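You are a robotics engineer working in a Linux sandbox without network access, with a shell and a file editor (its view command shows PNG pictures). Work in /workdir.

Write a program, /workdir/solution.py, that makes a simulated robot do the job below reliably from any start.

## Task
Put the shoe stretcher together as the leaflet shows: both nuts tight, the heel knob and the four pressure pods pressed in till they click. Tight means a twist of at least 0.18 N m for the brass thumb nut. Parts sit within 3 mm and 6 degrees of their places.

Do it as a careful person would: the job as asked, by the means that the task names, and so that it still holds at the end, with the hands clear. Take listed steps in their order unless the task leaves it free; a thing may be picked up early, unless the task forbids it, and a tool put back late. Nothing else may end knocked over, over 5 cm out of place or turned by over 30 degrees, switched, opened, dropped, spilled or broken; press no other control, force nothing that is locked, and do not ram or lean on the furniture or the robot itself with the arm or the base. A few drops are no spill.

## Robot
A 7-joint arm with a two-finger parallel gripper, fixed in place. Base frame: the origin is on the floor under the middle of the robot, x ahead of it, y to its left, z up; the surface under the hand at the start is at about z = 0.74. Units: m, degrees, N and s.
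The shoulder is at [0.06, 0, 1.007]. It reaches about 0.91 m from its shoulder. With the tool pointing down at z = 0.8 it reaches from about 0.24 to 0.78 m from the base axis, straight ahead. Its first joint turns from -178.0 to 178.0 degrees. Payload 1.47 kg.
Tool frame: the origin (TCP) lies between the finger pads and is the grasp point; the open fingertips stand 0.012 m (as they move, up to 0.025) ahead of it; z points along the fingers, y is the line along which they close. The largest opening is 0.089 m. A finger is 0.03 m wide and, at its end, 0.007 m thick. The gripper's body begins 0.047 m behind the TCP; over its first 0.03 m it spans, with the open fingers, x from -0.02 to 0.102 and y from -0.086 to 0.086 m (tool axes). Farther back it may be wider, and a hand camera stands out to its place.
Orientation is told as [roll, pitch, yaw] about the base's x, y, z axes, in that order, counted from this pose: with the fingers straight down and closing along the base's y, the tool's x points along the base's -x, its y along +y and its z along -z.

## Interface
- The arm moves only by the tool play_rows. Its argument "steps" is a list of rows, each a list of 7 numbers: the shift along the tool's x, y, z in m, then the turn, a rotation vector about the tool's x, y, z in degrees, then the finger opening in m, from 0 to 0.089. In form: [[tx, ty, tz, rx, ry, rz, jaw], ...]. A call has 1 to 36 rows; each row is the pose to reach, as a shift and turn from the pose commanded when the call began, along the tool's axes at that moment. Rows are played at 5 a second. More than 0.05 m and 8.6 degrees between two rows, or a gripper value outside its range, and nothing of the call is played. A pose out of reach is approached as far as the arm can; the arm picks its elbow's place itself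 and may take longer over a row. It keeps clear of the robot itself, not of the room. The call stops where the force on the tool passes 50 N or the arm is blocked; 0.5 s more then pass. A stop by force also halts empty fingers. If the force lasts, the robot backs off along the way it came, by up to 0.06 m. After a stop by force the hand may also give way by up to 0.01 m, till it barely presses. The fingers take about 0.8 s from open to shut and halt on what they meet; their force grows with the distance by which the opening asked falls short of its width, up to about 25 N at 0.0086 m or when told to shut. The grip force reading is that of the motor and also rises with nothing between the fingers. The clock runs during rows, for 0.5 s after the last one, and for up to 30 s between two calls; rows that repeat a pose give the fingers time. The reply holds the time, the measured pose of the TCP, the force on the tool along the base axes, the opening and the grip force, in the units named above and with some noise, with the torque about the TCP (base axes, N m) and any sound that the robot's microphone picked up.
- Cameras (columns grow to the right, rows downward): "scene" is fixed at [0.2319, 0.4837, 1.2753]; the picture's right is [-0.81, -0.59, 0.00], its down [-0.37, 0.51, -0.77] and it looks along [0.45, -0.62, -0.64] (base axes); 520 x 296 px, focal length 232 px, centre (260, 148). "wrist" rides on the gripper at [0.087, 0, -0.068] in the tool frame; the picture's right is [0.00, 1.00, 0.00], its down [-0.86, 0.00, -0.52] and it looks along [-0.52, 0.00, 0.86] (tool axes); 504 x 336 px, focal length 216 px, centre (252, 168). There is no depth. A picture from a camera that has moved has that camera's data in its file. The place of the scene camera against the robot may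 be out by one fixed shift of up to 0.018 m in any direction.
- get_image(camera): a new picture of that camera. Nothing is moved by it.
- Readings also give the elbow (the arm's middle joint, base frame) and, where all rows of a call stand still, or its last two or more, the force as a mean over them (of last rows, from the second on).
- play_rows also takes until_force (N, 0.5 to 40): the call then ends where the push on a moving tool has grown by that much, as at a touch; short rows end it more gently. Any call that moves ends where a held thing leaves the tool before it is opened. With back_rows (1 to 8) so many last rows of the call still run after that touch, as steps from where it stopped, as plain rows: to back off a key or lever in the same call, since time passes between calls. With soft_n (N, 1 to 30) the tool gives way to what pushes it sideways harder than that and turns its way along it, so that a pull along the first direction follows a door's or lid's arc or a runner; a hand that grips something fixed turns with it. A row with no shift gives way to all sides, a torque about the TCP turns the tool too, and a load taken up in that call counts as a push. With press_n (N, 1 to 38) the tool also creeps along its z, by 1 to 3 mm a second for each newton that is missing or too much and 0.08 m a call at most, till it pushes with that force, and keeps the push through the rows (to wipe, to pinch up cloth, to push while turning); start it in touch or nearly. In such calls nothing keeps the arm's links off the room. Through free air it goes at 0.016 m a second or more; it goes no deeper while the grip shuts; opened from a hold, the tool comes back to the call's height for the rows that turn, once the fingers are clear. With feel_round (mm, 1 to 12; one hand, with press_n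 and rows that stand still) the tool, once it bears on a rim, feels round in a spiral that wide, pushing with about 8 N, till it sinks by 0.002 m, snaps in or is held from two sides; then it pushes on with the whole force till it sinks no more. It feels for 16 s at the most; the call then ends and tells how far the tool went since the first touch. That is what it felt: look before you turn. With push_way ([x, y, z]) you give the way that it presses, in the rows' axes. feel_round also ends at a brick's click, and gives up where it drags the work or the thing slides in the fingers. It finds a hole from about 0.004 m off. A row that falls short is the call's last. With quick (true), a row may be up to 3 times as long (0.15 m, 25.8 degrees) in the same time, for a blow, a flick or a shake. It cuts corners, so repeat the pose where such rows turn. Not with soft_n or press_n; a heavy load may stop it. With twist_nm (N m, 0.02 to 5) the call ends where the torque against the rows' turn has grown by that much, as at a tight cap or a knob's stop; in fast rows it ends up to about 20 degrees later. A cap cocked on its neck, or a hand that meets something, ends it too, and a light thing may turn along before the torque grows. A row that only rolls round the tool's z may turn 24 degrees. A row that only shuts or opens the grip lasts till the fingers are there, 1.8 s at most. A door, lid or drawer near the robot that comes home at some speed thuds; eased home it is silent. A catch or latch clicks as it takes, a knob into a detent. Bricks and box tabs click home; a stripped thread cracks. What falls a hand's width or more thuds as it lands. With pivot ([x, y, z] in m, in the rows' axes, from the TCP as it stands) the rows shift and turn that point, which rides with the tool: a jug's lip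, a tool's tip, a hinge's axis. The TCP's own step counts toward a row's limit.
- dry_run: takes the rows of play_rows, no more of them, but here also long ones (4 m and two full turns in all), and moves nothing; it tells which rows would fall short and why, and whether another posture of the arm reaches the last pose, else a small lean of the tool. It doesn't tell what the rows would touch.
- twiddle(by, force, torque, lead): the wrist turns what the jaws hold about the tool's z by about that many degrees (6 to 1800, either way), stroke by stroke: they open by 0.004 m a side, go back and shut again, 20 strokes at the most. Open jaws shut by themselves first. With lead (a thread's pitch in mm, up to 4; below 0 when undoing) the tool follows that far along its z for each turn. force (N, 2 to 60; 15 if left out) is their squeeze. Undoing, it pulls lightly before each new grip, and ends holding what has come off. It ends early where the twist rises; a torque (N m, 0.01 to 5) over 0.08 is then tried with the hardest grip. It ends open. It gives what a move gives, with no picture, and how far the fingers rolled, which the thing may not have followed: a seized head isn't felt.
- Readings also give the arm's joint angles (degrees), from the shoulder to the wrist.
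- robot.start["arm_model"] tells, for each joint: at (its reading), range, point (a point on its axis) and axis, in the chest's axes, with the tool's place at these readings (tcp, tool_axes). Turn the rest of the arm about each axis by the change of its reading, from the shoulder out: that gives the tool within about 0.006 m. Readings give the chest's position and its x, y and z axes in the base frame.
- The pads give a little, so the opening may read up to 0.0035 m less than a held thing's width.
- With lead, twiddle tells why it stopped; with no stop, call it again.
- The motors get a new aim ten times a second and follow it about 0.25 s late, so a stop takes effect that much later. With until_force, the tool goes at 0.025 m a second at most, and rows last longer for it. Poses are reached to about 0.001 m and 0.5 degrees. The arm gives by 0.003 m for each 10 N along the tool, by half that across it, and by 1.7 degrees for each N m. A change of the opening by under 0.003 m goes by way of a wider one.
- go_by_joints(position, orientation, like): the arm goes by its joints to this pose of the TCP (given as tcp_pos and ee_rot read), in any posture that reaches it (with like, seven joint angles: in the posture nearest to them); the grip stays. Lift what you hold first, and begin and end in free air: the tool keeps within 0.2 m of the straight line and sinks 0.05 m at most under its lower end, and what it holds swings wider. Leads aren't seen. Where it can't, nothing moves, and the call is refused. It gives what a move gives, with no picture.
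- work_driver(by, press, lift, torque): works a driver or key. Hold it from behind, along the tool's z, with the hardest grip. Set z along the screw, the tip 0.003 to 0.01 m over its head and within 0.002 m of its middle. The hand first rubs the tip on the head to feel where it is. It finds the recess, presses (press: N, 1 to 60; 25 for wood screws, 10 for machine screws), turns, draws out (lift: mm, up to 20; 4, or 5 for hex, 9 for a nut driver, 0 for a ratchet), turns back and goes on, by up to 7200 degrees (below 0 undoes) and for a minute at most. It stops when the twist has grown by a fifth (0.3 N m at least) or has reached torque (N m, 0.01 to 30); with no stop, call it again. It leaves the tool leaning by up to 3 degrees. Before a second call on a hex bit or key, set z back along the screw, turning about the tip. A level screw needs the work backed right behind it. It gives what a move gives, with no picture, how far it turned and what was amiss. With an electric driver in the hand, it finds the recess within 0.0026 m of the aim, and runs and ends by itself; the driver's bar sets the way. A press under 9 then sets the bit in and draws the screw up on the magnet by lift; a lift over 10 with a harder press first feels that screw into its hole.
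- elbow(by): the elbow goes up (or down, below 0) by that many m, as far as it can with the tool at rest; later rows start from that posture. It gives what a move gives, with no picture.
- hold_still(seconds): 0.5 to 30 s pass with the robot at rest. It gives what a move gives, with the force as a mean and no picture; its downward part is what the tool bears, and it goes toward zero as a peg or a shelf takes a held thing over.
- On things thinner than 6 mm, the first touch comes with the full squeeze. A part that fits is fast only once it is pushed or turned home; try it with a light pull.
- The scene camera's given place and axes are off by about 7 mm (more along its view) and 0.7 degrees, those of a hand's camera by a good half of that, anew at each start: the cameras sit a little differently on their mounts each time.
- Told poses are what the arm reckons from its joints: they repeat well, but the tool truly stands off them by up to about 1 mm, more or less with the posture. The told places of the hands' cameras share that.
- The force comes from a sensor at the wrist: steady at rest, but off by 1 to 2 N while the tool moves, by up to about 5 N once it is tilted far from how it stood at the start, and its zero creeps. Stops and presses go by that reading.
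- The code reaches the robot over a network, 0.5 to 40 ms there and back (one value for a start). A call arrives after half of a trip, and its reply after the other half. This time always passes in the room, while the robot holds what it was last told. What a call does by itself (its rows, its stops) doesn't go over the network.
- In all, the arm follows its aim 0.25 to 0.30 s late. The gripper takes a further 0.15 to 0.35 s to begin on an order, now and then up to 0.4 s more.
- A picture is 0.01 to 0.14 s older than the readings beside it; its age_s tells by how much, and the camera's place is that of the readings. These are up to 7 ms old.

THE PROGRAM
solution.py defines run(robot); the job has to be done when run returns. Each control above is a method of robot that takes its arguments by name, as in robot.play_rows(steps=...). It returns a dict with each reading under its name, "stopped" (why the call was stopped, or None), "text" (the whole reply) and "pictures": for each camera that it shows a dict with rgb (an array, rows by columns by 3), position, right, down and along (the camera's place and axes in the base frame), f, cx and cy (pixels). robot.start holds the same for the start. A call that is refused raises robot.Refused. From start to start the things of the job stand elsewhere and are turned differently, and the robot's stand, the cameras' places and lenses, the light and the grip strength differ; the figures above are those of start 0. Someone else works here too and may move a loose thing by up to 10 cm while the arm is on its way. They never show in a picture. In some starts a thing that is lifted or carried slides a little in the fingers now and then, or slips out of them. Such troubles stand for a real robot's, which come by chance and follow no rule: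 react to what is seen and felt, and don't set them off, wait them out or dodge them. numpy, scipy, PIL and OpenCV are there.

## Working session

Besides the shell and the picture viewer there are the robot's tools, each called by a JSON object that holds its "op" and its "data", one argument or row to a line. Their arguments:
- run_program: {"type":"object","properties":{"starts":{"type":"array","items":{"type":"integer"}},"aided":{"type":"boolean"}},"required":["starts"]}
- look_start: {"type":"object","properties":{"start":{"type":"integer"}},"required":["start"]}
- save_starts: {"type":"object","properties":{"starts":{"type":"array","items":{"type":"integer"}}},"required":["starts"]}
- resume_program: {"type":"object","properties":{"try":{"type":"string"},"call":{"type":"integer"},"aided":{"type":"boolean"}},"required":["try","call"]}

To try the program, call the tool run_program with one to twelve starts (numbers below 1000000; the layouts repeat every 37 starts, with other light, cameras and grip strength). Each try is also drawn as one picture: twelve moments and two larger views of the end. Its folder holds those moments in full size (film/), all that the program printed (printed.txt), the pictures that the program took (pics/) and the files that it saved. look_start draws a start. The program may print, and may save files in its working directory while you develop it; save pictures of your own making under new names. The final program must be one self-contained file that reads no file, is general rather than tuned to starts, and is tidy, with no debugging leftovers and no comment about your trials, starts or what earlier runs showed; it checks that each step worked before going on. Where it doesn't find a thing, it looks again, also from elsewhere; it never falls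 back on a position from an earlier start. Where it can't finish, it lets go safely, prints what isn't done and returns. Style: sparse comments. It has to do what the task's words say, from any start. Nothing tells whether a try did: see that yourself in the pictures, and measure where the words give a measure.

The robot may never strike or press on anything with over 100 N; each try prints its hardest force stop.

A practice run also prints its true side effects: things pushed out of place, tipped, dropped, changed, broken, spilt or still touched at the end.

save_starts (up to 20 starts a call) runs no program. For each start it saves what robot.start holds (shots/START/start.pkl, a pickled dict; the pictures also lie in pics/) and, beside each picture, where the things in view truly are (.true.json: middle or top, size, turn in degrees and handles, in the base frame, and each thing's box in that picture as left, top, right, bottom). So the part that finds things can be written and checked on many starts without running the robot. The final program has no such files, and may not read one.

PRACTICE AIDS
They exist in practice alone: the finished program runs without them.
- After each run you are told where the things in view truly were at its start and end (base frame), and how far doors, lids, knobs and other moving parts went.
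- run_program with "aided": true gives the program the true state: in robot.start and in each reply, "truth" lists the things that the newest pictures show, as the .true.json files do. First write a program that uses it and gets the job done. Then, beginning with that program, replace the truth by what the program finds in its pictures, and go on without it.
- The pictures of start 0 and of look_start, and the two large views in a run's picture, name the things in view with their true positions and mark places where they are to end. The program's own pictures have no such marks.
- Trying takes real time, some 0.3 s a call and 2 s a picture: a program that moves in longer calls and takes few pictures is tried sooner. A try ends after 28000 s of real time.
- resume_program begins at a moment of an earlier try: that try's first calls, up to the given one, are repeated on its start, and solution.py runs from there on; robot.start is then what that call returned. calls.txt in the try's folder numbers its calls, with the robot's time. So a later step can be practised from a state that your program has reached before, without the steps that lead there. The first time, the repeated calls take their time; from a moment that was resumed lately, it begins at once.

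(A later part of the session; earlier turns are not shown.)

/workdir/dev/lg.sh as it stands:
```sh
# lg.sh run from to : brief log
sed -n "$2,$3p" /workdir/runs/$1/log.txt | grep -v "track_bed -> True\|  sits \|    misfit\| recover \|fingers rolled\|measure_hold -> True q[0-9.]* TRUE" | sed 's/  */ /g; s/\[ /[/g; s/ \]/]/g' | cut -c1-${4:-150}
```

```bash
cd /workdir; cat dev/src/c_view.py dev/src/d_find.py | cut -c1-170; cat dev/lib.py dev/show.py dev/ed.py dev/env.sh
```

```text
# ---------------------------------------------------------------- seeing

# lowest and highest hue, lowest and highest saturation, lowest brightness
COLOURS = {'green': (95, 165, .07, 2, 0), 'wood': (25, 36, .34, .66, 0), 'brass': (35.5, 64, .38, 2, 0),
           'blue': (200, 245, .28, 2, 0), 'orange': (12, 27, .5, 2, 0), 'red': (-12, 12, .35, 2, 0),
           'paper': (-200, 200, -1, .2, 1.2), 'floor': (25, 42, .17, .4, 0), 'table': (-200, 200, -1, .07, .45)}


def paint(image, points, value=1):
    hull = cv2.convexHull(np.round(np.clip(points, -4000, 4000) * 16).astype(np.int32))
    return cv2.fillConvexPoly(image, hull, value, shift=4)


def sample(image, points, outside=0):
    points = np.asarray(points, np.float32)
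    flat = points.reshape(len(points), -1, 2)
    values = cv2.remap(image, flat, None, cv2.INTER_LINEAR, borderValue=(outside,) * 3)
    return values.reshape(points.shape[:-1] + image.shape[2:])


def ramp(x, low, high):
    return np.clip((x - low) / (high - low), 0, 1)


class View:
    """A picture of the wrist camera, balanced so that the table is grey and of brightness 1."""

    def __init__(self, picture, tool, gap, camera):
        self.tool, self.camera, self.f = tool, camera, picture['f']
        self.centre = np.array([picture['cx'], picture['cy']]) - 0.5
        rgb = picture['rgb'].astype(np.float32)
        self.free = np.ones(rgb.shape[:2], np.float32)
        self.free[-16:] = 0
        for piece in fingers(gap):
            paint(self.free, self.project(apply(tool, piece)), 0)
        self.free = cv2.erode(self.free, disc(2), borderValue=0)
        pixels = cv2.blur(rgb, (5, 5))[self.free > 0][::7]
        grey = pixels[(np.ptp(pixels, axis=1) < 0.2 * pixels.max(1)) & (pixels.max(1) > 50)]
        if len(grey) > 2000:
            level = grey.mean(1, keepdims=True)
            camera.grey = np.median(grey / level, axis=0) * np.median(level)
        self.rgb = rgb / np.float32(camera.grey)
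        self.hsv = cv2.cvtColor(cv2.GaussianBlur(self.rgb, (0, 0), 0.7) + 0.02, cv2.COLOR_RGB2HSV)
        self.maps = {}

    @property
    def eye(self):
        return self.tool @ self.camera.mount

    def project(self, points, eye=None):
        eye = self.eye if eye is None else eye
        q = (np.asarray(points) - eye[:3, 3]) @ eye[:3, :3]
        return q[..., :2] / np.maximum(q[..., 2:], 5) * self.f + self.centre

    def ground(self, pixels, z):
        eye, q = self.eye, (np.asarray(pixels) - self.centre) / self.f
        ray = q @ eye[:3, :2].T + eye[:3, 2]
        return eye[:3, 3] + ray * (z - eye[2, 3]) / np.minimum(ray[..., 2:], -1e-3)

    def sees(self, point):
        return sample(self.free, self.project([point]))[0] > 0.5

    def cover(self, things):
        image = np.zeros_like(self.free)
        for thing in things:
            for piece in thing.shape.pieces:
                paint(image, self.project(apply(thing.T, piece)))
        return cv2.dilate(image, disc(2))

    def colour(self, name):
        if name not in self.maps:
            hue, sat, value = cv2.split(self.hsv)
            low, high, pale, deep, dark = COLOURS[name]
            off = np.abs(wrap(hue - (low + high) / 2)) - (high - low) / 2
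            self.maps[name] = ramp(off, 1.5, -1.5) * ramp(np.minimum(sat - pale, deep - sat), -.02, .02) * (value > dark)
        return self.maps[name]


def rim(points, view, spacing):
    """Points spaced along the pictured outline of a convex set, their normals, and its sides."""
    pixels = view.project(points)
    order = cv2.convexHull(pixels.astype(np.float32), returnPoints=False)[:, 0]
    after = np.roll(order, -1)
    sides = pixels[after] - pixels[order]
    lengths = norm(sides, axis=1) + 1e-9
    normals = sides[:, ::-1] * [1, -1] / lengths[:, None]
    ends = np.cumsum(lengths)
    count = int(np.clip(ends[-1] / spacing, 6, 200))
    at = (np.arange(count) + 0.5) * ends[-1] / count
    k = np.searchsorted(ends, at)
    share = ((ends[k] - at) / lengths[k])[:, None]
    return points[order[k]] * share + points[after[k]] * (1 - share), normals[k], (normals, (normals * pixels[order]).sum(1))


def hidden(points, eye, shape, T):
    """Which of the points the thing hides from the eye."""
    points, eye = apply(inv(T), points), apply(inv(T), eye)
    result = np.zeros(len(points), bool)
    for planes in shape.planes:
        start = points @ planes[:, :3].T + planes[:, 3] - 1.0
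        rate = (eye - points) @ planes[:, :3].T + 1e-9
        enter = np.where(rate < 0, -start / rate, 0).max(1)
        result |= np.maximum(enter, 0.025) < np.where(rate > 0, -start / rate, 1).min(1)
    return result


def outline(shape, T, view, others=()):
    """Visible edge points of a thing: places, normals in the picture, shades and whether coloured."""
    eye = view.eye[:3, 3]
    rims = [rim(apply(T, piece), view, 8 if shape is SPINDLE and k else 3) for k, piece in enumerate(shape.pieces)]
    points, normals = np.vstack([r[0] for r in rims]), np.vstack([r[1] for r in rims])
    owner = np.repeat(np.arange(len(rims)), [len(r[0]) for r in rims])
    coloured = owner < shape.coloured
    beside = view.project(points) + normals * 0.7
    keep = np.ones(len(points), bool)
    for k, (_, _, (sides, offsets)) in enumerate(rims):
        keep &= ((beside @ sides.T - offsets).max(1) > 0) | (~coloured & (k < shape.coloured) & (shape is BED))
    rows = [np.c_[points, normals, np.zeros(len(points)), coloured][keep]]
    for corners, normal, shade in shape.marks:
        corners = apply(T, corners)
        if between(T[:3, :3] @ normal, eye - corners[0]) < 68:
            points, normals, _ = rim(corners, view, 2)
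            rows.append(np.c_[points, normals, np.tile([shade, 0], (len(points), 1))])
    rows = np.vstack(rows)
    rows = rows[sample(view.free, view.project(rows[:, :3])) > 0.99]
    for other, place in others:
        rows = rows[~hidden(rows[:, :3], eye, other, place)]
    return rows[:, :3], rows[:, 3:5], rows[:, 5], rows[:, 6] > 0


def edges(shape, T, view, span, others=()):
    """Seeks the true edge across each point of the outline, up to span pixels off."""
    points, normals, shades, coloured = outline(shape, T, view, others)
    if not len(points):
        return points, normals, normals, shades, shades
    steps = np.arange(-np.ceil(span) - 2, np.ceil(span) + 2.1, 0.5)
    pixels = view.project(points)
    lines = pixels[:, None] + normals[:, None] * steps[:, None]
    along = normals[:, None, ::-1] * [0.7, -0.7]
    profile = (sample(view.rgb, lines + along) + sample(view.rgb, lines - along)) / 2
    change = (profile[:, 5:-1] + profile[:, 4:-2] - profile[:, 2:-4] - profile[:, 1:-5]) / 2
    light = change.mean(2)
    strength = np.hypot(light, 1.5 * norm(change - light[..., None], axis=2))
    strength = np.where(shades[:, None] == 0, strength, np.maximum(-shades[:, None] * light, 0))
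    match = sample(view.colour(shape.colour), lines) if coloured.any() else np.zeros(lines.shape[:2])
    fall = np.clip(match[:, :-6] - match[:, 6:], -0.2, 1)
    merit = np.sqrt(np.minimum(strength, 0.6)) * np.where(coloured[:, None], 0.35 + 0.65 * fall, 1)
    peak = (strength[:, 1:-1] >= strength[:, :-2]) & (strength[:, 1:-1] > strength[:, 2:])
    merit = merit[:, 1:-1] * peak * np.exp(-0.5 * (steps[4:-4] / span) ** 2)
    row, best = np.arange(len(points)), merit.argmax(1)
    before, top, after = (strength[row, best + k] for k in range(3))
    offset = steps[4 + best] + np.clip(0.25 * (after - before) / (2 * top - before - after + 1e-9), -0.25, 0.25)
    weight = ramp(top, 0.03, 0.12) * peak[row, best]
    hit = weight * np.exp(-0.6 * offset ** 2) * np.where(coloured, 0.55 + 0.45 * fall[row, best + 1], 1)
    return points, normals, pixels + normals * offset[:, None], weight * (1 + np.abs(shades)), hit


FLAT = np.eye(6)[[0, 1, 5]]
LEVEL = np.eye(6)[[0, 1, 2, 5]]
FREE = np.eye(6)


def nudge(step):
    return pose(step[3:], step[:3])


def refine(shape, T, views, freedom=FLAT, spans=(6, 4, 3, 2, 2), others=(), axes=np.eye(4), stiffness=0):
    """Moves T, along the given freedoms, until the thing's outline lies on the pictured edges."""
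    spring, moved = np.eye(len(freedom)) * stiffness, np.zeros(len(freedom))
    for span in spans:
        frame = axes.copy()
        frame[:3, 3] = apply(T, shape.middle)
        trials = [frame @ nudge(f * 0.01) @ inv(frame) for f in freedom]
        slopes, errors, weights = [], [], []
        for view in views:
            points, normals, found, weight, _ = edges(shape, T, view, span, others)
            pixels = view.project(np.array([points, *(apply(t, points) for t in trials)]))
            slopes.append(((pixels[1:] - pixels[0]) * normals).sum(2).T / 0.01)
            errors.append(((found - pixels[0]) * normals).sum(1))
            weights.append(weight)
        weights.append(np.full(len(freedom), sum(map(np.sum, weights))))
        step = robust_step([*slopes, spring], [*errors, -spring @ moved], weights, span / 4)
        T, moved = frame @ nudge(step @ freedom) @ inv(frame) @ T, moved + step
    return T


def robust_step(slopes, errors, weights, scale):
    slopes, errors, weights = np.vstack(slopes), np.concatenate(errors), np.concatenate(weights)
    step = np.zeros(slopes.shape[1])
    for widen in (3, 2, 1, 1):
        weighted = slopes.T * weights / (1 + ((errors - slopes @ step) / (scale * widen)) ** 2)
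        step = np.linalg.solve(weighted @ slopes + 0.05 * np.eye(len(step)), weighted @ errors)
    return step


def calibrate(camera, T, views):
    """Finds how the camera sits on the hand, and the bed's pose, from views of the bed."""
    told = camera.mount.copy()
    for span in (12, 9, 6, 4, 3, 2, 2):
        trials = [T @ nudge(f * 0.01) @ inv(T) for f in FLAT]
        off = inv(told) @ camera.mount
        slopes, errors, weights = [np.eye(9)[3:]], [-np.r_[off[:3, 3], turn_of(off)]], [np.repeat([0.1, 5], 3)]
        for view in views:
            points, normals, found, weight, _ = edges(BED, T, view, span)
            pixels = view.project(points)
            moved = [view.project(apply(t, points)) for t in trials]
            moved += [view.project(points, view.eye @ nudge(f * 0.01)) for f in FREE]
            slopes.append(((np.array(moved) - pixels) * normals).sum(2).T / 0.01)
            errors.append(((found - pixels) * normals).sum(1))
            weights.append(weight)
        step = robust_step(slopes, errors, weights, span / 4)
        T, camera.mount = T @ nudge(step[:3] @ FLAT), camera.mount @ nudge(step[3:])
    return T


class Thing:
    def __init__(self, shape, T, quality=0.0):
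        self.shape, self.T, self.quality = shape, T, quality
        self.mounted = False

    @property
    def middle(self):
        return apply(self.T, self.shape.middle)

    @property
    def bottom(self):
        return apply(self.T, self.shape.points)[:, 2].min()


def judge(shape, T, views, others=()):
    """The thing at T, with the share of its outline that the pictures bear out."""
    hits = np.concatenate([edges(shape, T, view, 2, others)[4] for view in views])
    return Thing(shape, T, hits.sum() / (len(hits) + 2))


def fitted(guesses, views, freedom, others=(), axes=np.eye(4), merit=lambda thing: thing.quality):
    """The best of several guessed poses, after refining them."""
    def fit(shape, T, spans):
        return judge(shape, refine(shape, T, views, freedom, spans, others, axes), views, others)

    rough = sorted((fit(shape, T, (5, 3, 2)) for shape, T in guesses), key=merit)
    return max((fit(thing.shape, thing.T, (3, 2, 2)) for thing in rough[-4:]), key=merit, default=Thing(None, None))


def grid(centre, half, cell, z):
    steps = np.arange(-half, half + 1) * cell
    x, y = np.meshgrid(steps + centre[0], steps + centre[1])
    return np.dstack([x, y, np.full_like(x, z)])


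def matches(shape, rests, views, evidence, spot, reach):
    """Slides the thing's silhouette over the pictures, at every heading; the best poses, with scores."""
    points = np.vstack(shape.pieces[:shape.coloured])
    anchor = (points.min(0) + points.max(0)) / 2
    radius = norm(points - anchor, axis=1).max()
    cell, step = np.clip(radius / 16, 1, 4), np.clip(550 // shape.radius, 3, 20)
    half = int(radius * 1.25 / cell) + 3
    results = []
    for rest in rests:
        x, y, z = apply(rest, anchor)
        plane = grid(spot, half + int(reach / cell), cell, z)
        maps = [sample(image, view.project(plane)) for view, image in zip(views, evidence)]
        turns = shape.axis is None or abs(rest[2, :3] @ shape.axis) < 0.99
        scored = []
        for yaw in np.arange(0, 360 if turns else 1, step):
            T, total = shift(*spot, 0) @ rz(yaw) @ shift(-x, -y, 0) @ rest, 0
            pieces = [apply(T, piece) for piece in shape.pieces[:shape.coloured]]
            for view, image in zip(views, maps):
                mask = np.zeros((2 * half + 1,) * 2, np.float32)
                for piece in pieces:
                    paint(mask, (view.ground(view.project(piece), z)[:, :2] - spot) / cell + half)
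                total += cv2.matchTemplate(image, 1.5 * mask - 0.5 * cv2.dilate(mask, disc(2)), cv2.TM_CCORR)
            _, score, _, at = cv2.minMaxLoc(total)
            scored.append((score * cell ** 2, shift(*(np.array(at) - len(total) // 2) * cell, 0) @ T))
        values = np.array([score for score, _ in scored])
        peaks = (values >= np.roll(values, 1)) & (values >= np.roll(values, -1)) | (shape is SPINDLE)
        results += [(score, shape, T) for (score, T), peak in zip(scored, peaks) if peak]
    return results


def tumbles(shape):
    """Evenly spread ways of lying, for a thing that leans on something."""
    rolls = [0] if shape.axis is not None else None
    return [shape.laid(ry(tilt) @ rz(roll)) for tilt in range(15, 180, 25)
            for roll in rolls or np.linspace(0, 360, int(3 + 10 * np.sin(np.radians(tilt))), endpoint=False)]


def hole_pairs(view, tops):
    """Poses of the link that two dark spots on a grey ground would suit."""
    value = view.hsv[..., 2]
    size = int(np.clip(6 * view.f / view.eye[2, 3], 3, 12))
    around = cv2.morphologyEx(value, cv2.MORPH_CLOSE, disc(size))
    _, _, stats, spots = cv2.connectedComponentsWithStats(np.uint8((value < 0.68 * around) & (around > 0.4)))
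    pale = cv2.blur(view.hsv[..., 1], (3 * size,) * 2)
    spots = spots[(stats[:, 2:4].max(1) <= 2.2 * np.minimum(stats[:, 2:4].min(1), size)) & (stats[:, 4] >= size ** 2 / 6)
                  & (sample(pale, spots) < 0.2) & (sample(view.free, spots) > 0.5)]
    poses = []
    for top in tops:
        places = view.ground(spots, top)
        spacing = norm(places[:, None] - places, axis=2)
        for a, b in np.argwhere(np.triu(np.abs(spacing - 52) < 4.5)):
            along = np.linspace(spots[a], spots[b], 11)[2:-2]
            if sample(view.hsv[..., 1], along).max() < 0.2 and (sample(value / around, along) > 0.8).all():
                poses.append(shift(*(places[a] + places[b]) / 2 - UP * 7) @ rz(bearing(places[a] - places[b])))
    return poses


import glob, pickle, sys, time
sys.path.insert(0, '/workdir/dev')
for _f in sorted(glob.glob('/workdir/dev/src/*.py')): exec(compile(open(_f).read(), _f, 'exec'))
from mont import mont
np.set_printoptions(precision=2, suppress=True, linewidth=200)
NOM = np.eye(4); NOM[:3, :3] = np.array([[0, 1, 0], [-.8553, 0, -.5182], [-.5182, 0, .8553]]).T; NOM[:3, 3] = [87, 0, -68]
_c = np.load('/workdir/dev/c6.npy'); M0 = NOM @ pose(np.degrees(_c[3:6]), _c[:3] * 1000)
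class Cam:
    def __init__(s, m): s.mount = m.copy(); s.grey = 120
def load(run): return pickle.load(open(f'/workdir/runs/{run}/shots.pkl', 'rb'))
def mkview(s, cam): return View(s['pic'], tool_pose({'tcp_pos': s['tcp'], 'ee_rot': s['rot']}), s.get('gap', 88.8), cam)
def draw(view, items, centre=None, r=None, size=300, pts=()):
    im = np.clip(view.rgb[..., ::-1] * 120, 0, 255).astype(np.uint8)
    if centre is None: o = np.zeros(2); sc = size / 504
    else:
        o = np.round(view.project([centre])[0]) - r; sc = size / (2 * r)
        im = cv2.getRectSubPix(im, (2 * r, 2 * r), tuple(o + r - .5))
    im = cv2.resize(im, None, fx=sc, fy=sc, interpolation=cv2.INTER_CUBIC)
    for shape, T in items:
        P = outline(shape, T, view)[0]
        for u in (view.project(P) - o + .5) * sc - .5:
            cv2.circle(im, tuple(np.round(u).astype(int).tolist()), 1 if sc > 2 else 0, (255, 0, 255), -1)
    for u in pts: cv2.circle(im, tuple(np.round((u - o + .5) * sc - .5).astype(int).tolist()), 1, (0, 255, 255), -1)
    return im
NAMES={'stretcher bed':BED,'brass wedge':WEDGE,'screw spindle':SPINDLE,'heel block':HEEL,'hinge link':LINK,'left toe block':LEFT_TOE,'right toe block':RIGHT_TOE,'brass thumb nut':NUT,'blue pressure pod':BLUE,'orange pressure pod':ORANGE,'heel knob':KNOB,'pod rack':RACK,'spindle rest':SPINDLE_REST,'link rest':LINK_REST,'leaflet':LEAFLET}
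def truepose(t):
    sh=NAMES[t['name']]; return sh, shift(*np.array(t['centre'])*1000-TABLE)@rz(t['yaw']+(90 if sh in (LINK,LINK_REST,LEAFLET) else 0))@shift(*-sh.middle)
def things(run): return [t for t in pickle.load(open(f'/workdir/runs/{run}/things.pkl','rb')) if t['name'] in NAMES]
BYNAME={s.name:s for s in SHAPES+[LEAFLET]}
def shots(run):
    f=open(glob.glob(f'/workdir/runs/{run}/shots.pk')[0],'rb'); out=[]
    while True:
        try: out.append(pickle.load(f))
        except EOFError: return out
def vw(s): return View(s['pic'],s['T'],s['gap'],Cam(s['mount']))
def world_of(s,run=None):
    W=World()
    for n,T,m in s['things']:
        t=Thing(BYNAME[n],T); t.mounted=m; W.things.append(t)
    if run:
        st=pickle.load(open(sorted(glob.glob(f'/workdir/runs/{run}/state*.pk'))[0],'rb')); n=W.table.size
        W.table=np.unpackbits(st['table'])[:n].reshape(W.table.shape)>0; W.bare=np.unpackbits(st['bare'])[:n].reshape(W.table.shape)>0
        W.K=Kinematics.__new__(Kinematics); W.K.__dict__=st['K']
    return W
_shots=shots
def shots(run):
    S=_shots(run); M=pickle.load(open('/workdir/dev/mounts.pk','rb')).get(run)
    if M is not None:
        for s in S: s['mount']=M
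    return S
import re
def marks(run,pat):
    "shot counts at log lines matching pat, with the step's name"
    out=[];st=None
    for l in open(f'/workdir/runs/{run}/log.txt'):
        if '========' in l: st=l.split('======== ')[1].strip()
        m=re.search(r'#(\d+)',l)
        if m and re.search(pat,l): out.append((int(m.group(1)),st,l))
    return out
def runs(p): return [r.split('/')[-1] for r in sorted(glob.glob('/workdir/runs/'+p))]
TN={v.name:k for k,v in NAMES.items()}
def truth(s,name,at=None):
    c=[t for t in s['truth'] if t['name']==TN[name] and 'centre' in t]
    for t in c: t['p']=np.array(t['centre'])*1000-TABLE
    return min(c,key=lambda t:0 if at is None else norm(t['p']-at),default=None)
"""show.py run n n n ... [zX] : montage of shots (0-based), with the model; z = zoom on picture part"""
exec(open('/workdir/dev/lib.py').read())
S=shots(sys.argv[1]); ims=[]; plain='plain' in sys.argv
for a in sys.argv[2:]:
    if a=='plain': continue
    n,*c=a.split('@'); s=S[int(n)]; v=vw(s)
    it=[] if plain else [(BYNAME[k],T) for k,T,m in s['things']]+([(BYNAME[s['held'][0]],s['T']@inv(s['held'][1]))] if s['held'] else [])
    if c:
        p=[float(x) for x in c[0].split(',')] if c[0]!='h' else [*apply(s['T'],UP*20),60]
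        im=draw(v,it,np.array(p[:3]),int(p[3]) if len(p)>3 else 50,336)
    else: im=draw(v,it,size=504)
    ims.append(cv2.putText(im,n,(4,14),0,.5,(0,255,255)))
cv2.imwrite('/workdir/pics/m.png',mont(ims,min(len(ims),3 if ims[0].shape[1]>400 else 4)))
def sub(f, *pairs):
    f = '/workdir/dev/src/' + f.removesuffix('.py') + '.py' if '/' not in f else f
    s = open(f).read()
    for a, b in zip(pairs[::2], pairs[1::2]):
        assert s.count(a) == 1, (s.count(a), a)
        s = s.replace(a, b)
    open(f, 'w').write(s)
def span(f, a, b, new):
    f = '/workdir/dev/src/' + f.removesuffix('.py') + '.py'
    s = open(f).read(); assert s.count(a) == 1, (s.count(a), a); i = s.index(a); j = s.index(b, i + 1) if b else len(s)
    open(f, 'w').write(s[:i] + new + s[j:])
export OMP_NUM_THREADS=1 OPENBLAS_NUM_THREADS=1 PYTHONPATH=$PYTHONPATH:/workdir/dev
cd /workdir
```

```bash
cd /workdir; for s in 80 81; do echo == $s; grep -n '!!\|DROP\|GAVE\|=====' runs/020_start$s/log.txt | sed 's/  */ /g' | cut -c1-130 | head -50; done
```

```text
== 80
3: 43.3 c30 #15 bring ======== wedge
8: 83.8 c46 #20 DROP wedge [ 46.1 -34.3 120.1]
25: 149.3 c88 #31 bring ======== spindle
35: 196.0 c117 #39 bring ======== heel block
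45: 240.2 c146 #47 bring ======== left toe block
50: 266.1 c162 #52 DROP left toe block [175.6 -66.8 70.2]
79: 381.7 c235 #75 bring ======== right toe block
84: 405.9 c250 #80 DROP on its side
90: 431.2 c262 #84 !! plan Setback there is no way to grip it
94: 444.2 c269 #87 !! plan Setback there is no way to grip it
98: 453.9 c276 #90 !! plan Setback there is no way to grip it
102: 464.2 c283 #93 !! plan Setback there is no way to grip it
106: 474.5 c290 #96 !! plan Setback there is no way to grip it
110: 484.7 c297 #99 !! plan Setback there is no way to grip it
114: 494.5 c304 #102 !! plan Setback there is no way to grip it
118: 504.6 c311 #105 !! plan Setback there is no way to grip it
122: 514.8 c318 #108 !! plan Setback there is no way to grip it
126: 524.9 c325 #111 !! plan Setback there is no way to grip it
130: 535.0 c332 #114 !! plan Setback there is no way to grip it
134: 545.2 c339 #117 !! plan Setback there is no way to grip it
138: 555.2 c346 #120 !! plan Setback there is no way to grip it
142: 566.6 c353 #123 !! plan Setback there is no way to grip it
146: 576.4 c360 #126 !! plan Setback there is no way to grip it
150: 586.2 c367 #129 !! plan Setback there is no way to grip it
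154: 596.4 c374 #132 !! plan Setback there is no way to grip it
158: 608.3 c381 #135 !! plan Setback there is no way to grip it
162: 617.5 c388 #138 !! plan Setback there is no way to grip it
164: 622.7 c389 #138 !! bring Unfinished there is no way to grip it
165: 622.7 c389 #138 GAVE UP there is no way to grip it
166: 622.7 c389 #138 bring ======== link
171: 645.8 c405 #143 DROP link [-241.5 -307.8 78.7]
197: 726.3 c463 #162 bring ======== heel knob
212: 776.7 c501 #172 bring ======== blue pod
217: 796.8 c516 #177 DROP blue pod [-107. -199.6 69.1]
271: 954.4 c631 #216 bring ======== blue pod
276: 979.1 c647 #221 DROP blue pod [-11. -65.6 110.8]
338:1109.4 c753 #264 !! pick Setback it is no longer where it was
375:1217.7 c837 #301 !! bring Dislodged 4
376:1217.7 c837 #301 bring ASIDE ======== blue pod
387:1252.2 c863 #310 bring ASIDE ======== blue pod
391:1259.4 c869 #313 bring ASIDE ======== heel knob
402:1298.2 c895 #322 bring ======== link
428:1432.9 c988 #368 !! bring Dislodged 2
429:1432.9 c988 #368 bring ASIDE ======== link
439:1472.4 c1014 #377 bring ASIDE ======== left toe block
446:1504.9 c1032 #382 !! pick Setback it is stuck
454:1531.9 c1051 #387 !! pick Setback it is stuck
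462:1565.1 c1070 #392 !! pick Setback it is stuck
474:1611.4 c1097 #401 bring ======== heel block
492:1685.3 c1129 #409 bring ======== left toe block
== 81
3: 41.1 c28 #14 bring ======== wedge
10: 91.0 c45 #19 DROP wedge [ 83.2 -1.6 105.6]
26: 146.5 c86 #30 bring ======== spindle
31: 170.0 c102 #35 DROP spindle [-20.2 117.6 63.4]
51: 241.7 c156 #49 bring ======== heel block
56: 265.4 c172 #54 DROP heel block [ -79.1 -153. 45.5]
79: 336.4 c224 #69 bring ======== left toe block
84: 357.9 c239 #74 DROP on its side
92: 379.0 c252 #78 !! plan Setback there is no way to grip it
98: 395.5 c260 #81 !! plan Setback there is no way to grip it
102: 406.9 c267 #84 !! plan Setback there is no way to grip it
106: 418.5 c274 #87 !! plan Setback there is no way to grip it
110: 430.2 c281 #90 !! plan Setback there is no way to grip it
114: 441.5 c288 #93 !! plan Setback there is no way to grip it
118: 452.7 c295 #96 !! plan Setback there is no way to grip it
122: 464.3 c302 #99 !! plan Setback there is no way to grip it
126: 476.0 c309 #102 !! plan Setback there is no way to grip it
130: 487.5 c316 #105 !! plan Setback there is no way to grip it
134: 499.1 c323 #108 !! plan Setback there is no way to grip it
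138: 510.3 c330 #111 !! plan Setback there is no way to grip it
142: 521.9 c337 #114 !! plan Setback there is no way to grip it
146: 533.9 c344 #117 !! plan Setback there is no way to grip it
150: 545.3 c351 #120 !! plan Setback there is no way to grip it
154: 556.7 c358 #123 !! plan Setback there is no way to grip it
158: 568.4 c365 #126 !! plan Setback there is no way to grip it
162: 579.6 c372 #129 !! plan Setback there is no way to grip it
166: 590.8 c379 #132 !! plan Setback there is no way to grip it
168: 596.1 c380 #132 !! bring Unfinished there is no way to grip it
169: 596.1 c380 #132 GAVE UP there is no way to grip it
170: 596.1 c380 #132 bring ======== right toe block
180: 639.7 c408 #140 bring ======== link
185: 661.5 c424 #145 DROP link [215.4 54.7 51.3]
217: 745.9 c494 #168 bring ======== heel knob
221: 757.6 c502 #172 !! pick Setback it is no longer where it was
235: 818.8 c545 #186 DROP heel knob [105. 77.4 65.6]
282: 950.9 c644 #219 bring ======== blue pod
287: 971.5 c660 #224 DROP blue pod [ 111.4 -127.9 44.4]
596:1654.9 c1217 #445 !! plan Setback there is no way to grip it
769:2091.9 c1552 #568 !! bring Unfinished it does not sit right
770:2091.9 c1552 #568 GAVE UP it does not sit right
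771:2091.9 c1552 #568 bring ======== blue pod
777:2116.9 c1568 #573 DROP blue pod [80.3 27.8 90.4]
815:2226.8 c1650 #603 !! bring Unfinished it takes too long
816:2226.8 c1650 #603 GAVE UP it takes too long
817:2226.8 c1650 #603 bring ======== orange pod
818:2226.8 c1650 #603 !! bring Unfinished it takes too long
819:2226.8 c1650 #603 GAVE UP it takes too long
820:2226.8 c1650 #603 bring ======== orange pod
821:2226.8 c1650 #603 !! bring Unfinished it takes too long
822:2226.8 c1650 #603 GAVE UP it takes too long
```

```bash
cd /workdir; sh dev/lg.sh 020_start80 79 93 190; echo; sh dev/lg.sh 020_start81 79 101 190; . dev/env.sh; python dev/show.py 020_start80 80 81 82 83; cp pics/m.png pics/m1.png;  python dev/show.py 020_start81 74 75 76 77 78 79
```

```text
 381.7 c235 #75 bring ======== right toe block
 388.3 c241 #78 inspect -> [125. 626. 18.] 170 right toe block [125. 626. 18.] t0 q0.90 
 388.3 c241 #78 find -> [124.9 625.8 18.] yaw -44.6 tilt 0.0 q0.90 TRUE d[0.1 0.2 0.] yaw -45.0 tilt 0 
 388.3 c241 #78 plan -> w40 (0, 0)>(0, 0) at [-12.5 -0.5 21.9] g53,53 SEAT 
 405.9 c250 #80 pick -> gap 39.1 off [0.8 -0.5 -0.1] [-0.1 0. 0.1] 
 405.9 c250 #80 DROP on its side
 412.6 c252 #81 measure_hold -> True q0.13 SLID q0.47 [0.4 -0. 3.8] [-0. -0.4 -0.] TRUE d[0.5 0.7 -0.2] yaw 150.0 tilt 55 
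 415.5 c253 #81 release at [476.4 -169.3 26.9] yaw 15.6 tilt 60.0 F[1.3 1.6 -1.5]
 431.2 c262 #84 inspect -> [50. 830. 39.] 170 right toe block [65. 847. 18.] t0 q0.89 
 431.2 c262 #84 find -> [64.7 847.1 18.] yaw 156.7 tilt 0.0 q0.89 TRUE d[-0.7 -0.1 0.] yaw 157.0 tilt 0 
 431.2 c262 #84 !! plan Setback there is no way to grip it
 444.2 c269 #87 inspect -> [65. 847. 18.] 170 right toe block [65. 847. 18.] t0 q0.90 
 444.2 c269 #87 find -> [64.5 847.2 18.] yaw 156.7 tilt 0.0 q0.90 TRUE d[-0.5 -0.2 0.] yaw 157.0 tilt 0 

 336.4 c224 #69 bring ======== left toe block
 342.7 c230 #72 inspect -> [194. 668. 18.] 170 left toe block [194. 667. 18.] t0 q0.81 
 342.7 c230 #72 find -> [194.2 667.4 18.] yaw -38.2 tilt 0.0 q0.81 TRUE d[-0.2 -0.4 0.] yaw -38.0 tilt 0 
 342.7 c230 #72 plan -> w40 (0, 0)>(0, 0) at [-12.5 0.5 21.9] g53,53 SEAT 
 357.9 c239 #74 pick -> gap 39.2 off [0.6 1. 0.2] [0. -0.1 -0.2] 
 357.9 c239 #74 DROP on its side
 365.9 c242 #75 release at [-535.8 95.8 30.5] yaw -101.2 tilt 60.0 F[-0.8 -1.7 -1.5]
 370.6 c245 #75 raise_elbow [48.1 68.5 56.3 87.4 28. -1.4 -0.2]
 372.5 c246 #75 ~ [69.7 767.3 84.8] g48.1 {'out of reach, approached as far as the arm can': 'row 1'}
 379.0 c252 #78 inspect -> [20. 830. 37.] 170 left toe block [6. 865. 18.] t0 q0.85 
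 379.0 c252 #78 find -> [5.8 864.6 18.] yaw -154.7 tilt 0.0 q0.85 TRUE d[-0.8 0.4 0.] yaw -155.0 tilt 0 
 379.0 c252 #78 !! plan Setback there is no way to grip it
 389.5 c255 #79 raise_elbow [136.8 67.4 -54.3 95.2 11. -7.5 51.]
 392.0 c256 #79 ~ [40.5 752.8 99.4] g88.8 {'out of reach, approached as far as the arm can': 'row 1'}
 395.5 c260 #81 inspect -> [6. 865. 18.] 170 left toe block [6. 865. 18.] t0 q0.90 
 395.5 c260 #81 find -> [5.6 864.8 18.] yaw -154.6 tilt 0.0 q0.90 TRUE d[-0.6 0.2 0.] yaw -155.0 tilt 0 
 395.5 c260 #81 !! plan Setback there is no way to grip it
 406.9 c267 #84 inspect -> [6. 865. 18.] 170 left toe block [6. 865. 18.] t0 q0.91 
 406.9 c267 #84 find -> [5.8 865. 18.] yaw -154.6 tilt 0.0 q0.91 TRUE d[-0.8 0. 0.] yaw -155.0 tilt 0 
```

View /workdir/pics/m.png

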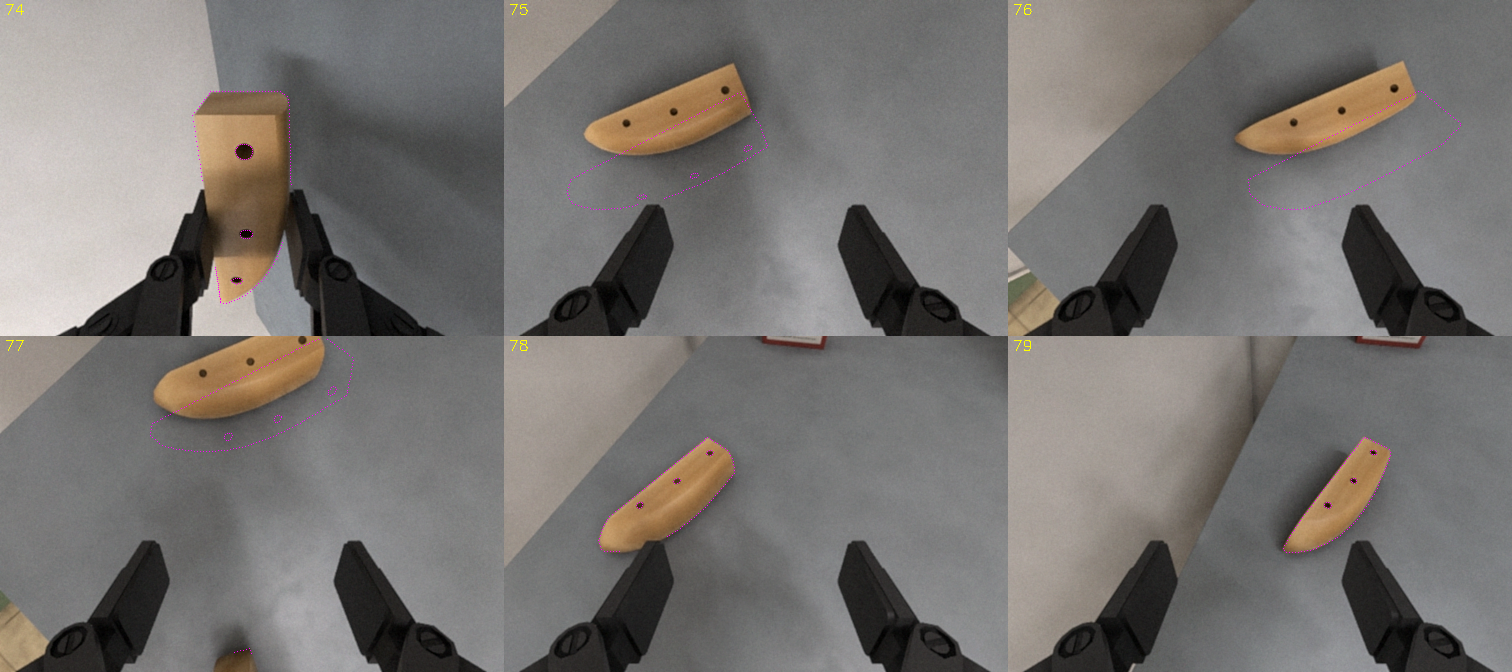

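```bash
cd /workdir; sh dev/lg.sh 020_start81 287 420 170 | grep -v ' ~ \|measure_hold\|inspect' | head -60
```

```text
 971.5 c660 #224 DROP blue pod [111.4 -127.9 44.4]
 977.4 c664 #224 release at [112. -128.6 61.6] yaw 91.0 tilt 0.0 F[-0.1 0.7 -0.]
1017.6 c702 #242 find -> [317.9 238.7 10.5] yaw -0.8 tilt 0.0 q0.89 TRUE d[-0.9 0.3 -0.5] yaw 13.0 tilt 0 
1017.6 c702 #242 plan -> w21 (0, 0)>(0, 0) at [-0. -0. 16.] g34,34 SEAT 
1030.4 c711 #244 pick -> gap 20.7 off [1.2 0.4 -0.6] [-0.1 0.1 0.2] 
1040.7 c719 #245 release at [67.8 25.8 45.9] yaw 90.1 tilt 0.4 F[0.2 0.7 -0.2]
1047.3 c725 #247 misfit -> [inf inf] TRUE d[-1.7 0.4 -31.4] yaw 39.0 tilt 0 
1079.7 c756 #262 find -> [404.3 372.9 26.1] yaw -1.8 tilt 0.0 q0.79 TRUE d[-0.3 0.1 -1.1] yaw 39.0 tilt 0 
1084.6 c760 #264 misfit -> [inf inf] TRUE d[-0.3 0.1 -1.1] yaw 39.0 tilt 0 
1116.5 c791 #279 find -> [404.3 372.9 26.1] yaw -2.1 tilt 0.0 q0.74 TRUE d[-0.3 0.1 -1.1] yaw 39.0 tilt 0 [4.3s]
1116.5 c791 #279 plan -> w21 (0, 0)>(0, 0) at [-2. -0. 23.5] g29,34 SEAT 
1131.9 c800 #281 pick -> gap 20.7 off [0.3 0.4 -0.4] [0.2 -0.1 0.1] 
1141.1 c808 #282 release at [67.5 26.1 45.8] yaw 90.2 tilt 0.1 F[0.1 0.8 -0.1]
1147.8 c814 #284 misfit -> [inf inf] TRUE d[-29.5 16.9 -31.3] yaw 66.0 tilt 180 
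1195.5 c857 #305 find -> [342.7 169.7 10.5] yaw 3.4 tilt 0.0 q0.92 TRUE d[0.3 0.3 -0.5] yaw 168.0 tilt 0 [6.6s]
1195.5 c857 #305 plan -> w21 (0, 0)>(0, 0) at [-0. -0. 16.] g34,34 SEAT 
1208.8 c866 #307 pick -> gap 20.4 off [0.9 0.3 -0.2] [0.3 0. -0.1] 
1219.6 c874 #308 release at [67.9 25.9 45.8] yaw 90.1 tilt 0.1 F[0.2 0.5 -0.2]
1226.3 c880 #310 misfit -> [inf inf] TRUE d[-0.9 0.3 -31.3] yaw 177.0 tilt 0 
```

```bash
cd /workdir; grep -n '!!\|DROP\|GAVE\|=====' runs/020_start83/log.txt | sed 's/  */ /g' | cut -c1-110 | head -40; sh dev/lg.sh 020_start83 3 100 170 | grep -v 'inspect' | head -70
```

```text
3: 42.2 c28 #14 bring ======== wedge
8: 87.7 c44 #19 DROP wedge [ 39.1 -244.2 74.1]
38: 206.0 c121 #42 bring ======== spindle
48: 252.7 c150 #50 bring ======== heel block
53: 276.2 c163 #55 DROP heel block [ 172.2 -284.5 45.4]
76: 344.1 c213 #70 bring ======== left toe block
81: 364.7 c228 #75 DROP on its side
95: 433.9 c264 #84 bring ======== right toe block
100: 459.9 c280 #89 DROP right toe block [ 70. -28.3 125.6]
110: 484.7 c300 #96 !! bring Dislodged 0
111: 484.7 c300 #96 bring ASIDE ======== right toe block
141: 780.5 c396 #141 !! inspect Setback there is no place to look from
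164: 883.2 c451 #163 !! inspect Setback the arm did not get there
186:1116.2 c532 #199 bring ASIDE ======== left toe block
194:1164.2 c547 #206 !! pick Setback the fingers met something
201:1182.0 c557 #210 !! pick Setback the fingers met something
208:1221.9 c567 #214 !! pick Setback the fingers met something
217:1277.6 c587 #219 !! pick Setback it is stuck
224:1317.7 c597 #223 !! pick Setback the fingers met something
231:1358.2 c607 #227 !! pick Setback the fingers met something
238:1376.5 c617 #231 !! pick Setback the fingers met something
245:1418.0 c627 #235 !! pick Setback the fingers met something
252:1437.5 c637 #239 !! pick Setback the fingers met something
261:1495.0 c657 #244 !! pick Setback it is stuck
268:1534.3 c667 #248 !! pick Setback the fingers met something
275:1574.3 c677 #252 !! pick Setback the fingers met something
282:1607.9 c687 #256 !! pick Setback the fingers met something
289:1648.7 c697 #260 !! pick Setback the fingers met something
300:1692.6 c709 #264 !! pick Setback the fingers met something
307:1733.2 c719 #268 !! pick Setback the fingers met something
314:1774.0 c729 #272 !! pick Setback the fingers met something
321:1813.4 c739 #276 !! pick Setback the fingers met something
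328:1853.6 c749 #280 !! pick Setback the fingers met something
335:1895.3 c759 #284 !! pick Setback the fingers met something
337:1896.6 c760 #284 !! bring Unfinished the fingers met something
338:1896.6 c760 #284 GAVE UP the fingers met something
339:1896.6 c760 #284 bring ======== spindle
356:1948.1 c793 #297 !! put_aside Setback there is no room to set it down
359:1949.4 c794 #297 !! put_aside Setback there is no room to set it down
372:1981.8 c818 #307 !! pick Setback it is no longer where it was
 42.2 c28 #14 bring ======== wedge
 69.6 c34 #17 find -> [656.9 96.8 13.5] yaw 8.2 tilt 0.0 q0.77 TRUE d[0.1 0.2 -0.5] yaw 8.0 tilt 0 
 69.6 c34 #17 plan -> w16 (0, 0)>(0, 0) at [0. 0. 20.5] g29,29 SEAT 
 85.8 c43 #19 pick -> gap 16.5 off [0. 0.1 -0.5] [0.2 -0.1 0.3] 
 87.7 c44 #19 DROP wedge [39.1 -244.2 74.1]
 93.5 c48 #19 release at [41.4 -243.8 85.4] yaw -79.2 tilt 3.9 F[0.1 -0.5 -0.1]
 108.8 c62 #25 find -> [583.6 31.9 8.] yaw -31.3 tilt 90.0 q0.81 TRUE d[0.4 0.1 0.] yaw -31.0 tilt 90 
 108.8 c62 #25 plan -> w27 (5, 0)>(5, 0) at [-18. 0. 20.3] g40,40 regrasp [470. 110. 8.] yaw 150.0 tilt 90.0 
 120.4 c68 #27 pick -> gap 26.7 off [0.4 0.2 0.1] [-0.1 0.1 -0.1] 
 129.8 c71 #28 ~ [456.6 118.3 29.9] g26.7 stopped in row 12: touch 
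 129.8 c71 #28 release at [108.1 -129.1 8.] yaw 43.2 tilt 89.7 F[0. -0.2 0.1]
 137.8 c79 #31 find -> [470.7 110.4 8.] yaw 149.5 tilt 90.0 q0.79 TRUE d[0.3 -0.4 0.] yaw 150.0 tilt 90 
 137.8 c79 #31 plan -> w40 (65, 0)>(-25, 0) at [-8.4 0. 24.5] g53,53 regrasp [500. 140. 13.5] yaw -120.0 tilt 0.0 
 157.9 c89 #33 pick -> gap 40.0 off [0.2 -0.1 0.4] [0.1 -0.2 0.3] 
 157.9 c89 #33 raise_elbow [67.1 76. -57.4 75.2 13.5 104.4 128.3]
 159.3 c90 #33 ~ [480.1 126.1 41.] g40.0 {'out of reach, approached as far as the arm can': 'row 1'}
 167.3 c93 #34 ~ [515.7 131. 32.4] g40.0 stopped in row 12: touch 
 167.3 c93 #34 release at [136.9 -175.8 -0.2] yaw 133.3 tilt 0.2 F[0.1 -0.2 0.6]
 175.4 c101 #37 find -> [500.4 139.5 13.5] yaw -120.9 tilt 0.0 q0.83 TRUE d[0.6 0.5 -0.5] yaw -121.0 tilt 0 
 175.4 c101 #37 plan -> w16 (0, 0)>(0, 0) at [-0. 0. 20.5] g29,29 SEAT 
 186.9 c107 #39 pick -> gap 16.5 off [0.4 0.1 0.1] [-0. 0.1 -0.1] 
 199.2 c115 #40 ~ [349.4 30.3 49.3] g16.5 stopped in row 8: touch 
 199.2 c115 #40 release at [74.9 -0. 15.2] yaw 0.1 tilt 0.1 F[0.5 -1.1 -1.]
 206.0 c121 #42 misfit -> [0.7 -0.6] TRUE d[0.8 -0.5 0.1] yaw 107.0 tilt 0 
 206.0 c121 #42 bring ======== spindle
 212.9 c127 #45 find -> [563.4 -70.5 20.] yaw -77.8 tilt 0.0 q0.61 TRUE d[0.6 -0.5 0.] yaw -78.0 tilt 11 
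 212.9 c127 #45 plan -> w8 (0, 0)>(0, 0) at [-16. -0. 12.8] g21,21 SEAT 
 230.8 c136 #47 pick -> gap 7.5 off [-0.2 1.1 -0.6] [-0. 0.1 -0.4] 
 245.1 c144 #48 release at [-61.2 0.8 34.7] yaw 0.1 tilt -0.0 F[0. -0.4 -1.1]
 252.7 c150 #50 misfit -> [1.6 -0.3] TRUE d[0.5 -0.8 0.3] yaw 107.0 tilt 11 
 252.7 c150 #50 bring ======== heel block
 259.0 c156 #53 find -> [593.3 205.8 22.5] yaw 80.0 tilt 0.0 q0.85 TRUE d[0.7 0.2 -0.5] yaw 80.0 tilt 0 
 259.0 c156 #53 plan -> w54 (0, 0)>(0, 0) at [-8.4 -0. 5.5] g67,67 SEAT 
 275.1 c162 #55 pick -> gap 53.5 off [0.2 0.1 0.2] [-0. 0. -0.1] 
 276.2 c163 #55 DROP heel block [172.2 -284.5 45.4]
 282.4 c167 #55 release at [166.8 -282.5 62.3] yaw -26.1 tilt 0.2 F[0.1 -0.5 0.]
 308.7 c189 #65 find -> [593.5 194.6 22.5] yaw 81.2 tilt 0.0 q0.87 TRUE d[0.5 0.4 -0.5] yaw 81.0 tilt 0 
 308.7 c189 #65 plan -> w54 (0, 0)>(0, 0) at [-8.4 -0. 5.5] g67,67 SEAT 
 322.2 c198 #67 pick -> gap 53.5 off [0.2 -0. -0.3] [-0.3 0. 0.1] 
 333.1 c204 #68 ~ [398.6 -133.1 56.5] g53.5 stopped in row 10: touch 
 334.2 c205 #68 ~ [397.9 -132.8 56.2] g53.5 stopped in row 3: touch 
 336.9 c206 #68 ~ [397.9 -132. 42.7] g53.5 stopped in row 5: it sank and bears again, or is held from two sides {'the tool went since the first touch': [-0.0001, 0.0001, 
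 336.9 c206 #68 press -> (8,) {'feel_round': 3} [397.9 -132. 42.7] tip 20.6 F[-0.8 1.1 3.7] 
 337.9 c207 #68 release at [-99.3 0.3 15.] yaw -0.1 tilt 0.0 F[-0.3 -0.4 0.2]
 344.1 c213 #70 misfit -> [0.7 -0.2] TRUE d[0.5 0.7 -0.3] yaw 107.0 tilt 0 
 344.1 c213 #70 bring ======== left toe block
 351.1 c219 #73 find -> [437.5 247.7 18.] yaw -87.0 tilt 0.0 q0.84 TRUE d[-0.5 0.3 0.] yaw -87.0 tilt 0 
 351.1 c219 #73 plan -> w40 (0, 0)>(0, 0) at [-12.5 0.5 21.9] g53,53 SEAT 
 364.7 c228 #75 pick -> gap 39.5 off [0.1 0.5 -0.4] [-0. 0. -0.2] 
 364.7 c228 #75 DROP on its side
 373.4 c231 #76 release at [372. -232. 30.2] yaw -46.8 tilt 59.9 F[0.2 -0.5 -1.]
 392.1 c241 #79 find -> [526.7 425.2 18.] yaw 59.9 tilt 0.0 q0.89 TRUE d[0.3 -0.2 0.] yaw 60.0 tilt 0 
 392.1 c241 #79 plan -> w40 (0, 0)>(0, 0) at [12.5 -0.5 21.9] g53,53 SEAT 
 409.4 c250 #81 pick -> gap 39.5 off [0.1 -0.1 -0.6] [-0.1 0.2 -0.] 
 427.6 c258 #82 ~ [323.9 16.6 66.3] g39.5 stopped in row 34: touch 
 427.6 c258 #82 release at [23.9 25.6 27.1] yaw -0.1 tilt 0.2 F[-0.5 -0.1 0.8]
 433.9 c264 #84 misfit -> [0.4 -1.1] TRUE d[0.5 1.1 1.1] yaw 107.0 tilt 0 
 433.9 c264 #84 bring ======== right toe block
 440.3 c270 #87 find -> [339.1 258.4 18.] yaw -65.6 tilt 0.0 q0.84 TRUE d[0.9 0.6 0.] yaw -66.0 tilt 0 
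 440.3 c270 #87 plan -> w40 (0, 0)>(0, 0) at [-12.5 -0.5 21.9] g53,44 SEAT 
 453.7 c279 #89 pick -> gap 39.3 off [0.2 -0.2 -0.4] [-0.1 0. 0.1] 
 459.9 c280 #89 DROP right toe block [70. -28.3 125.6]
```

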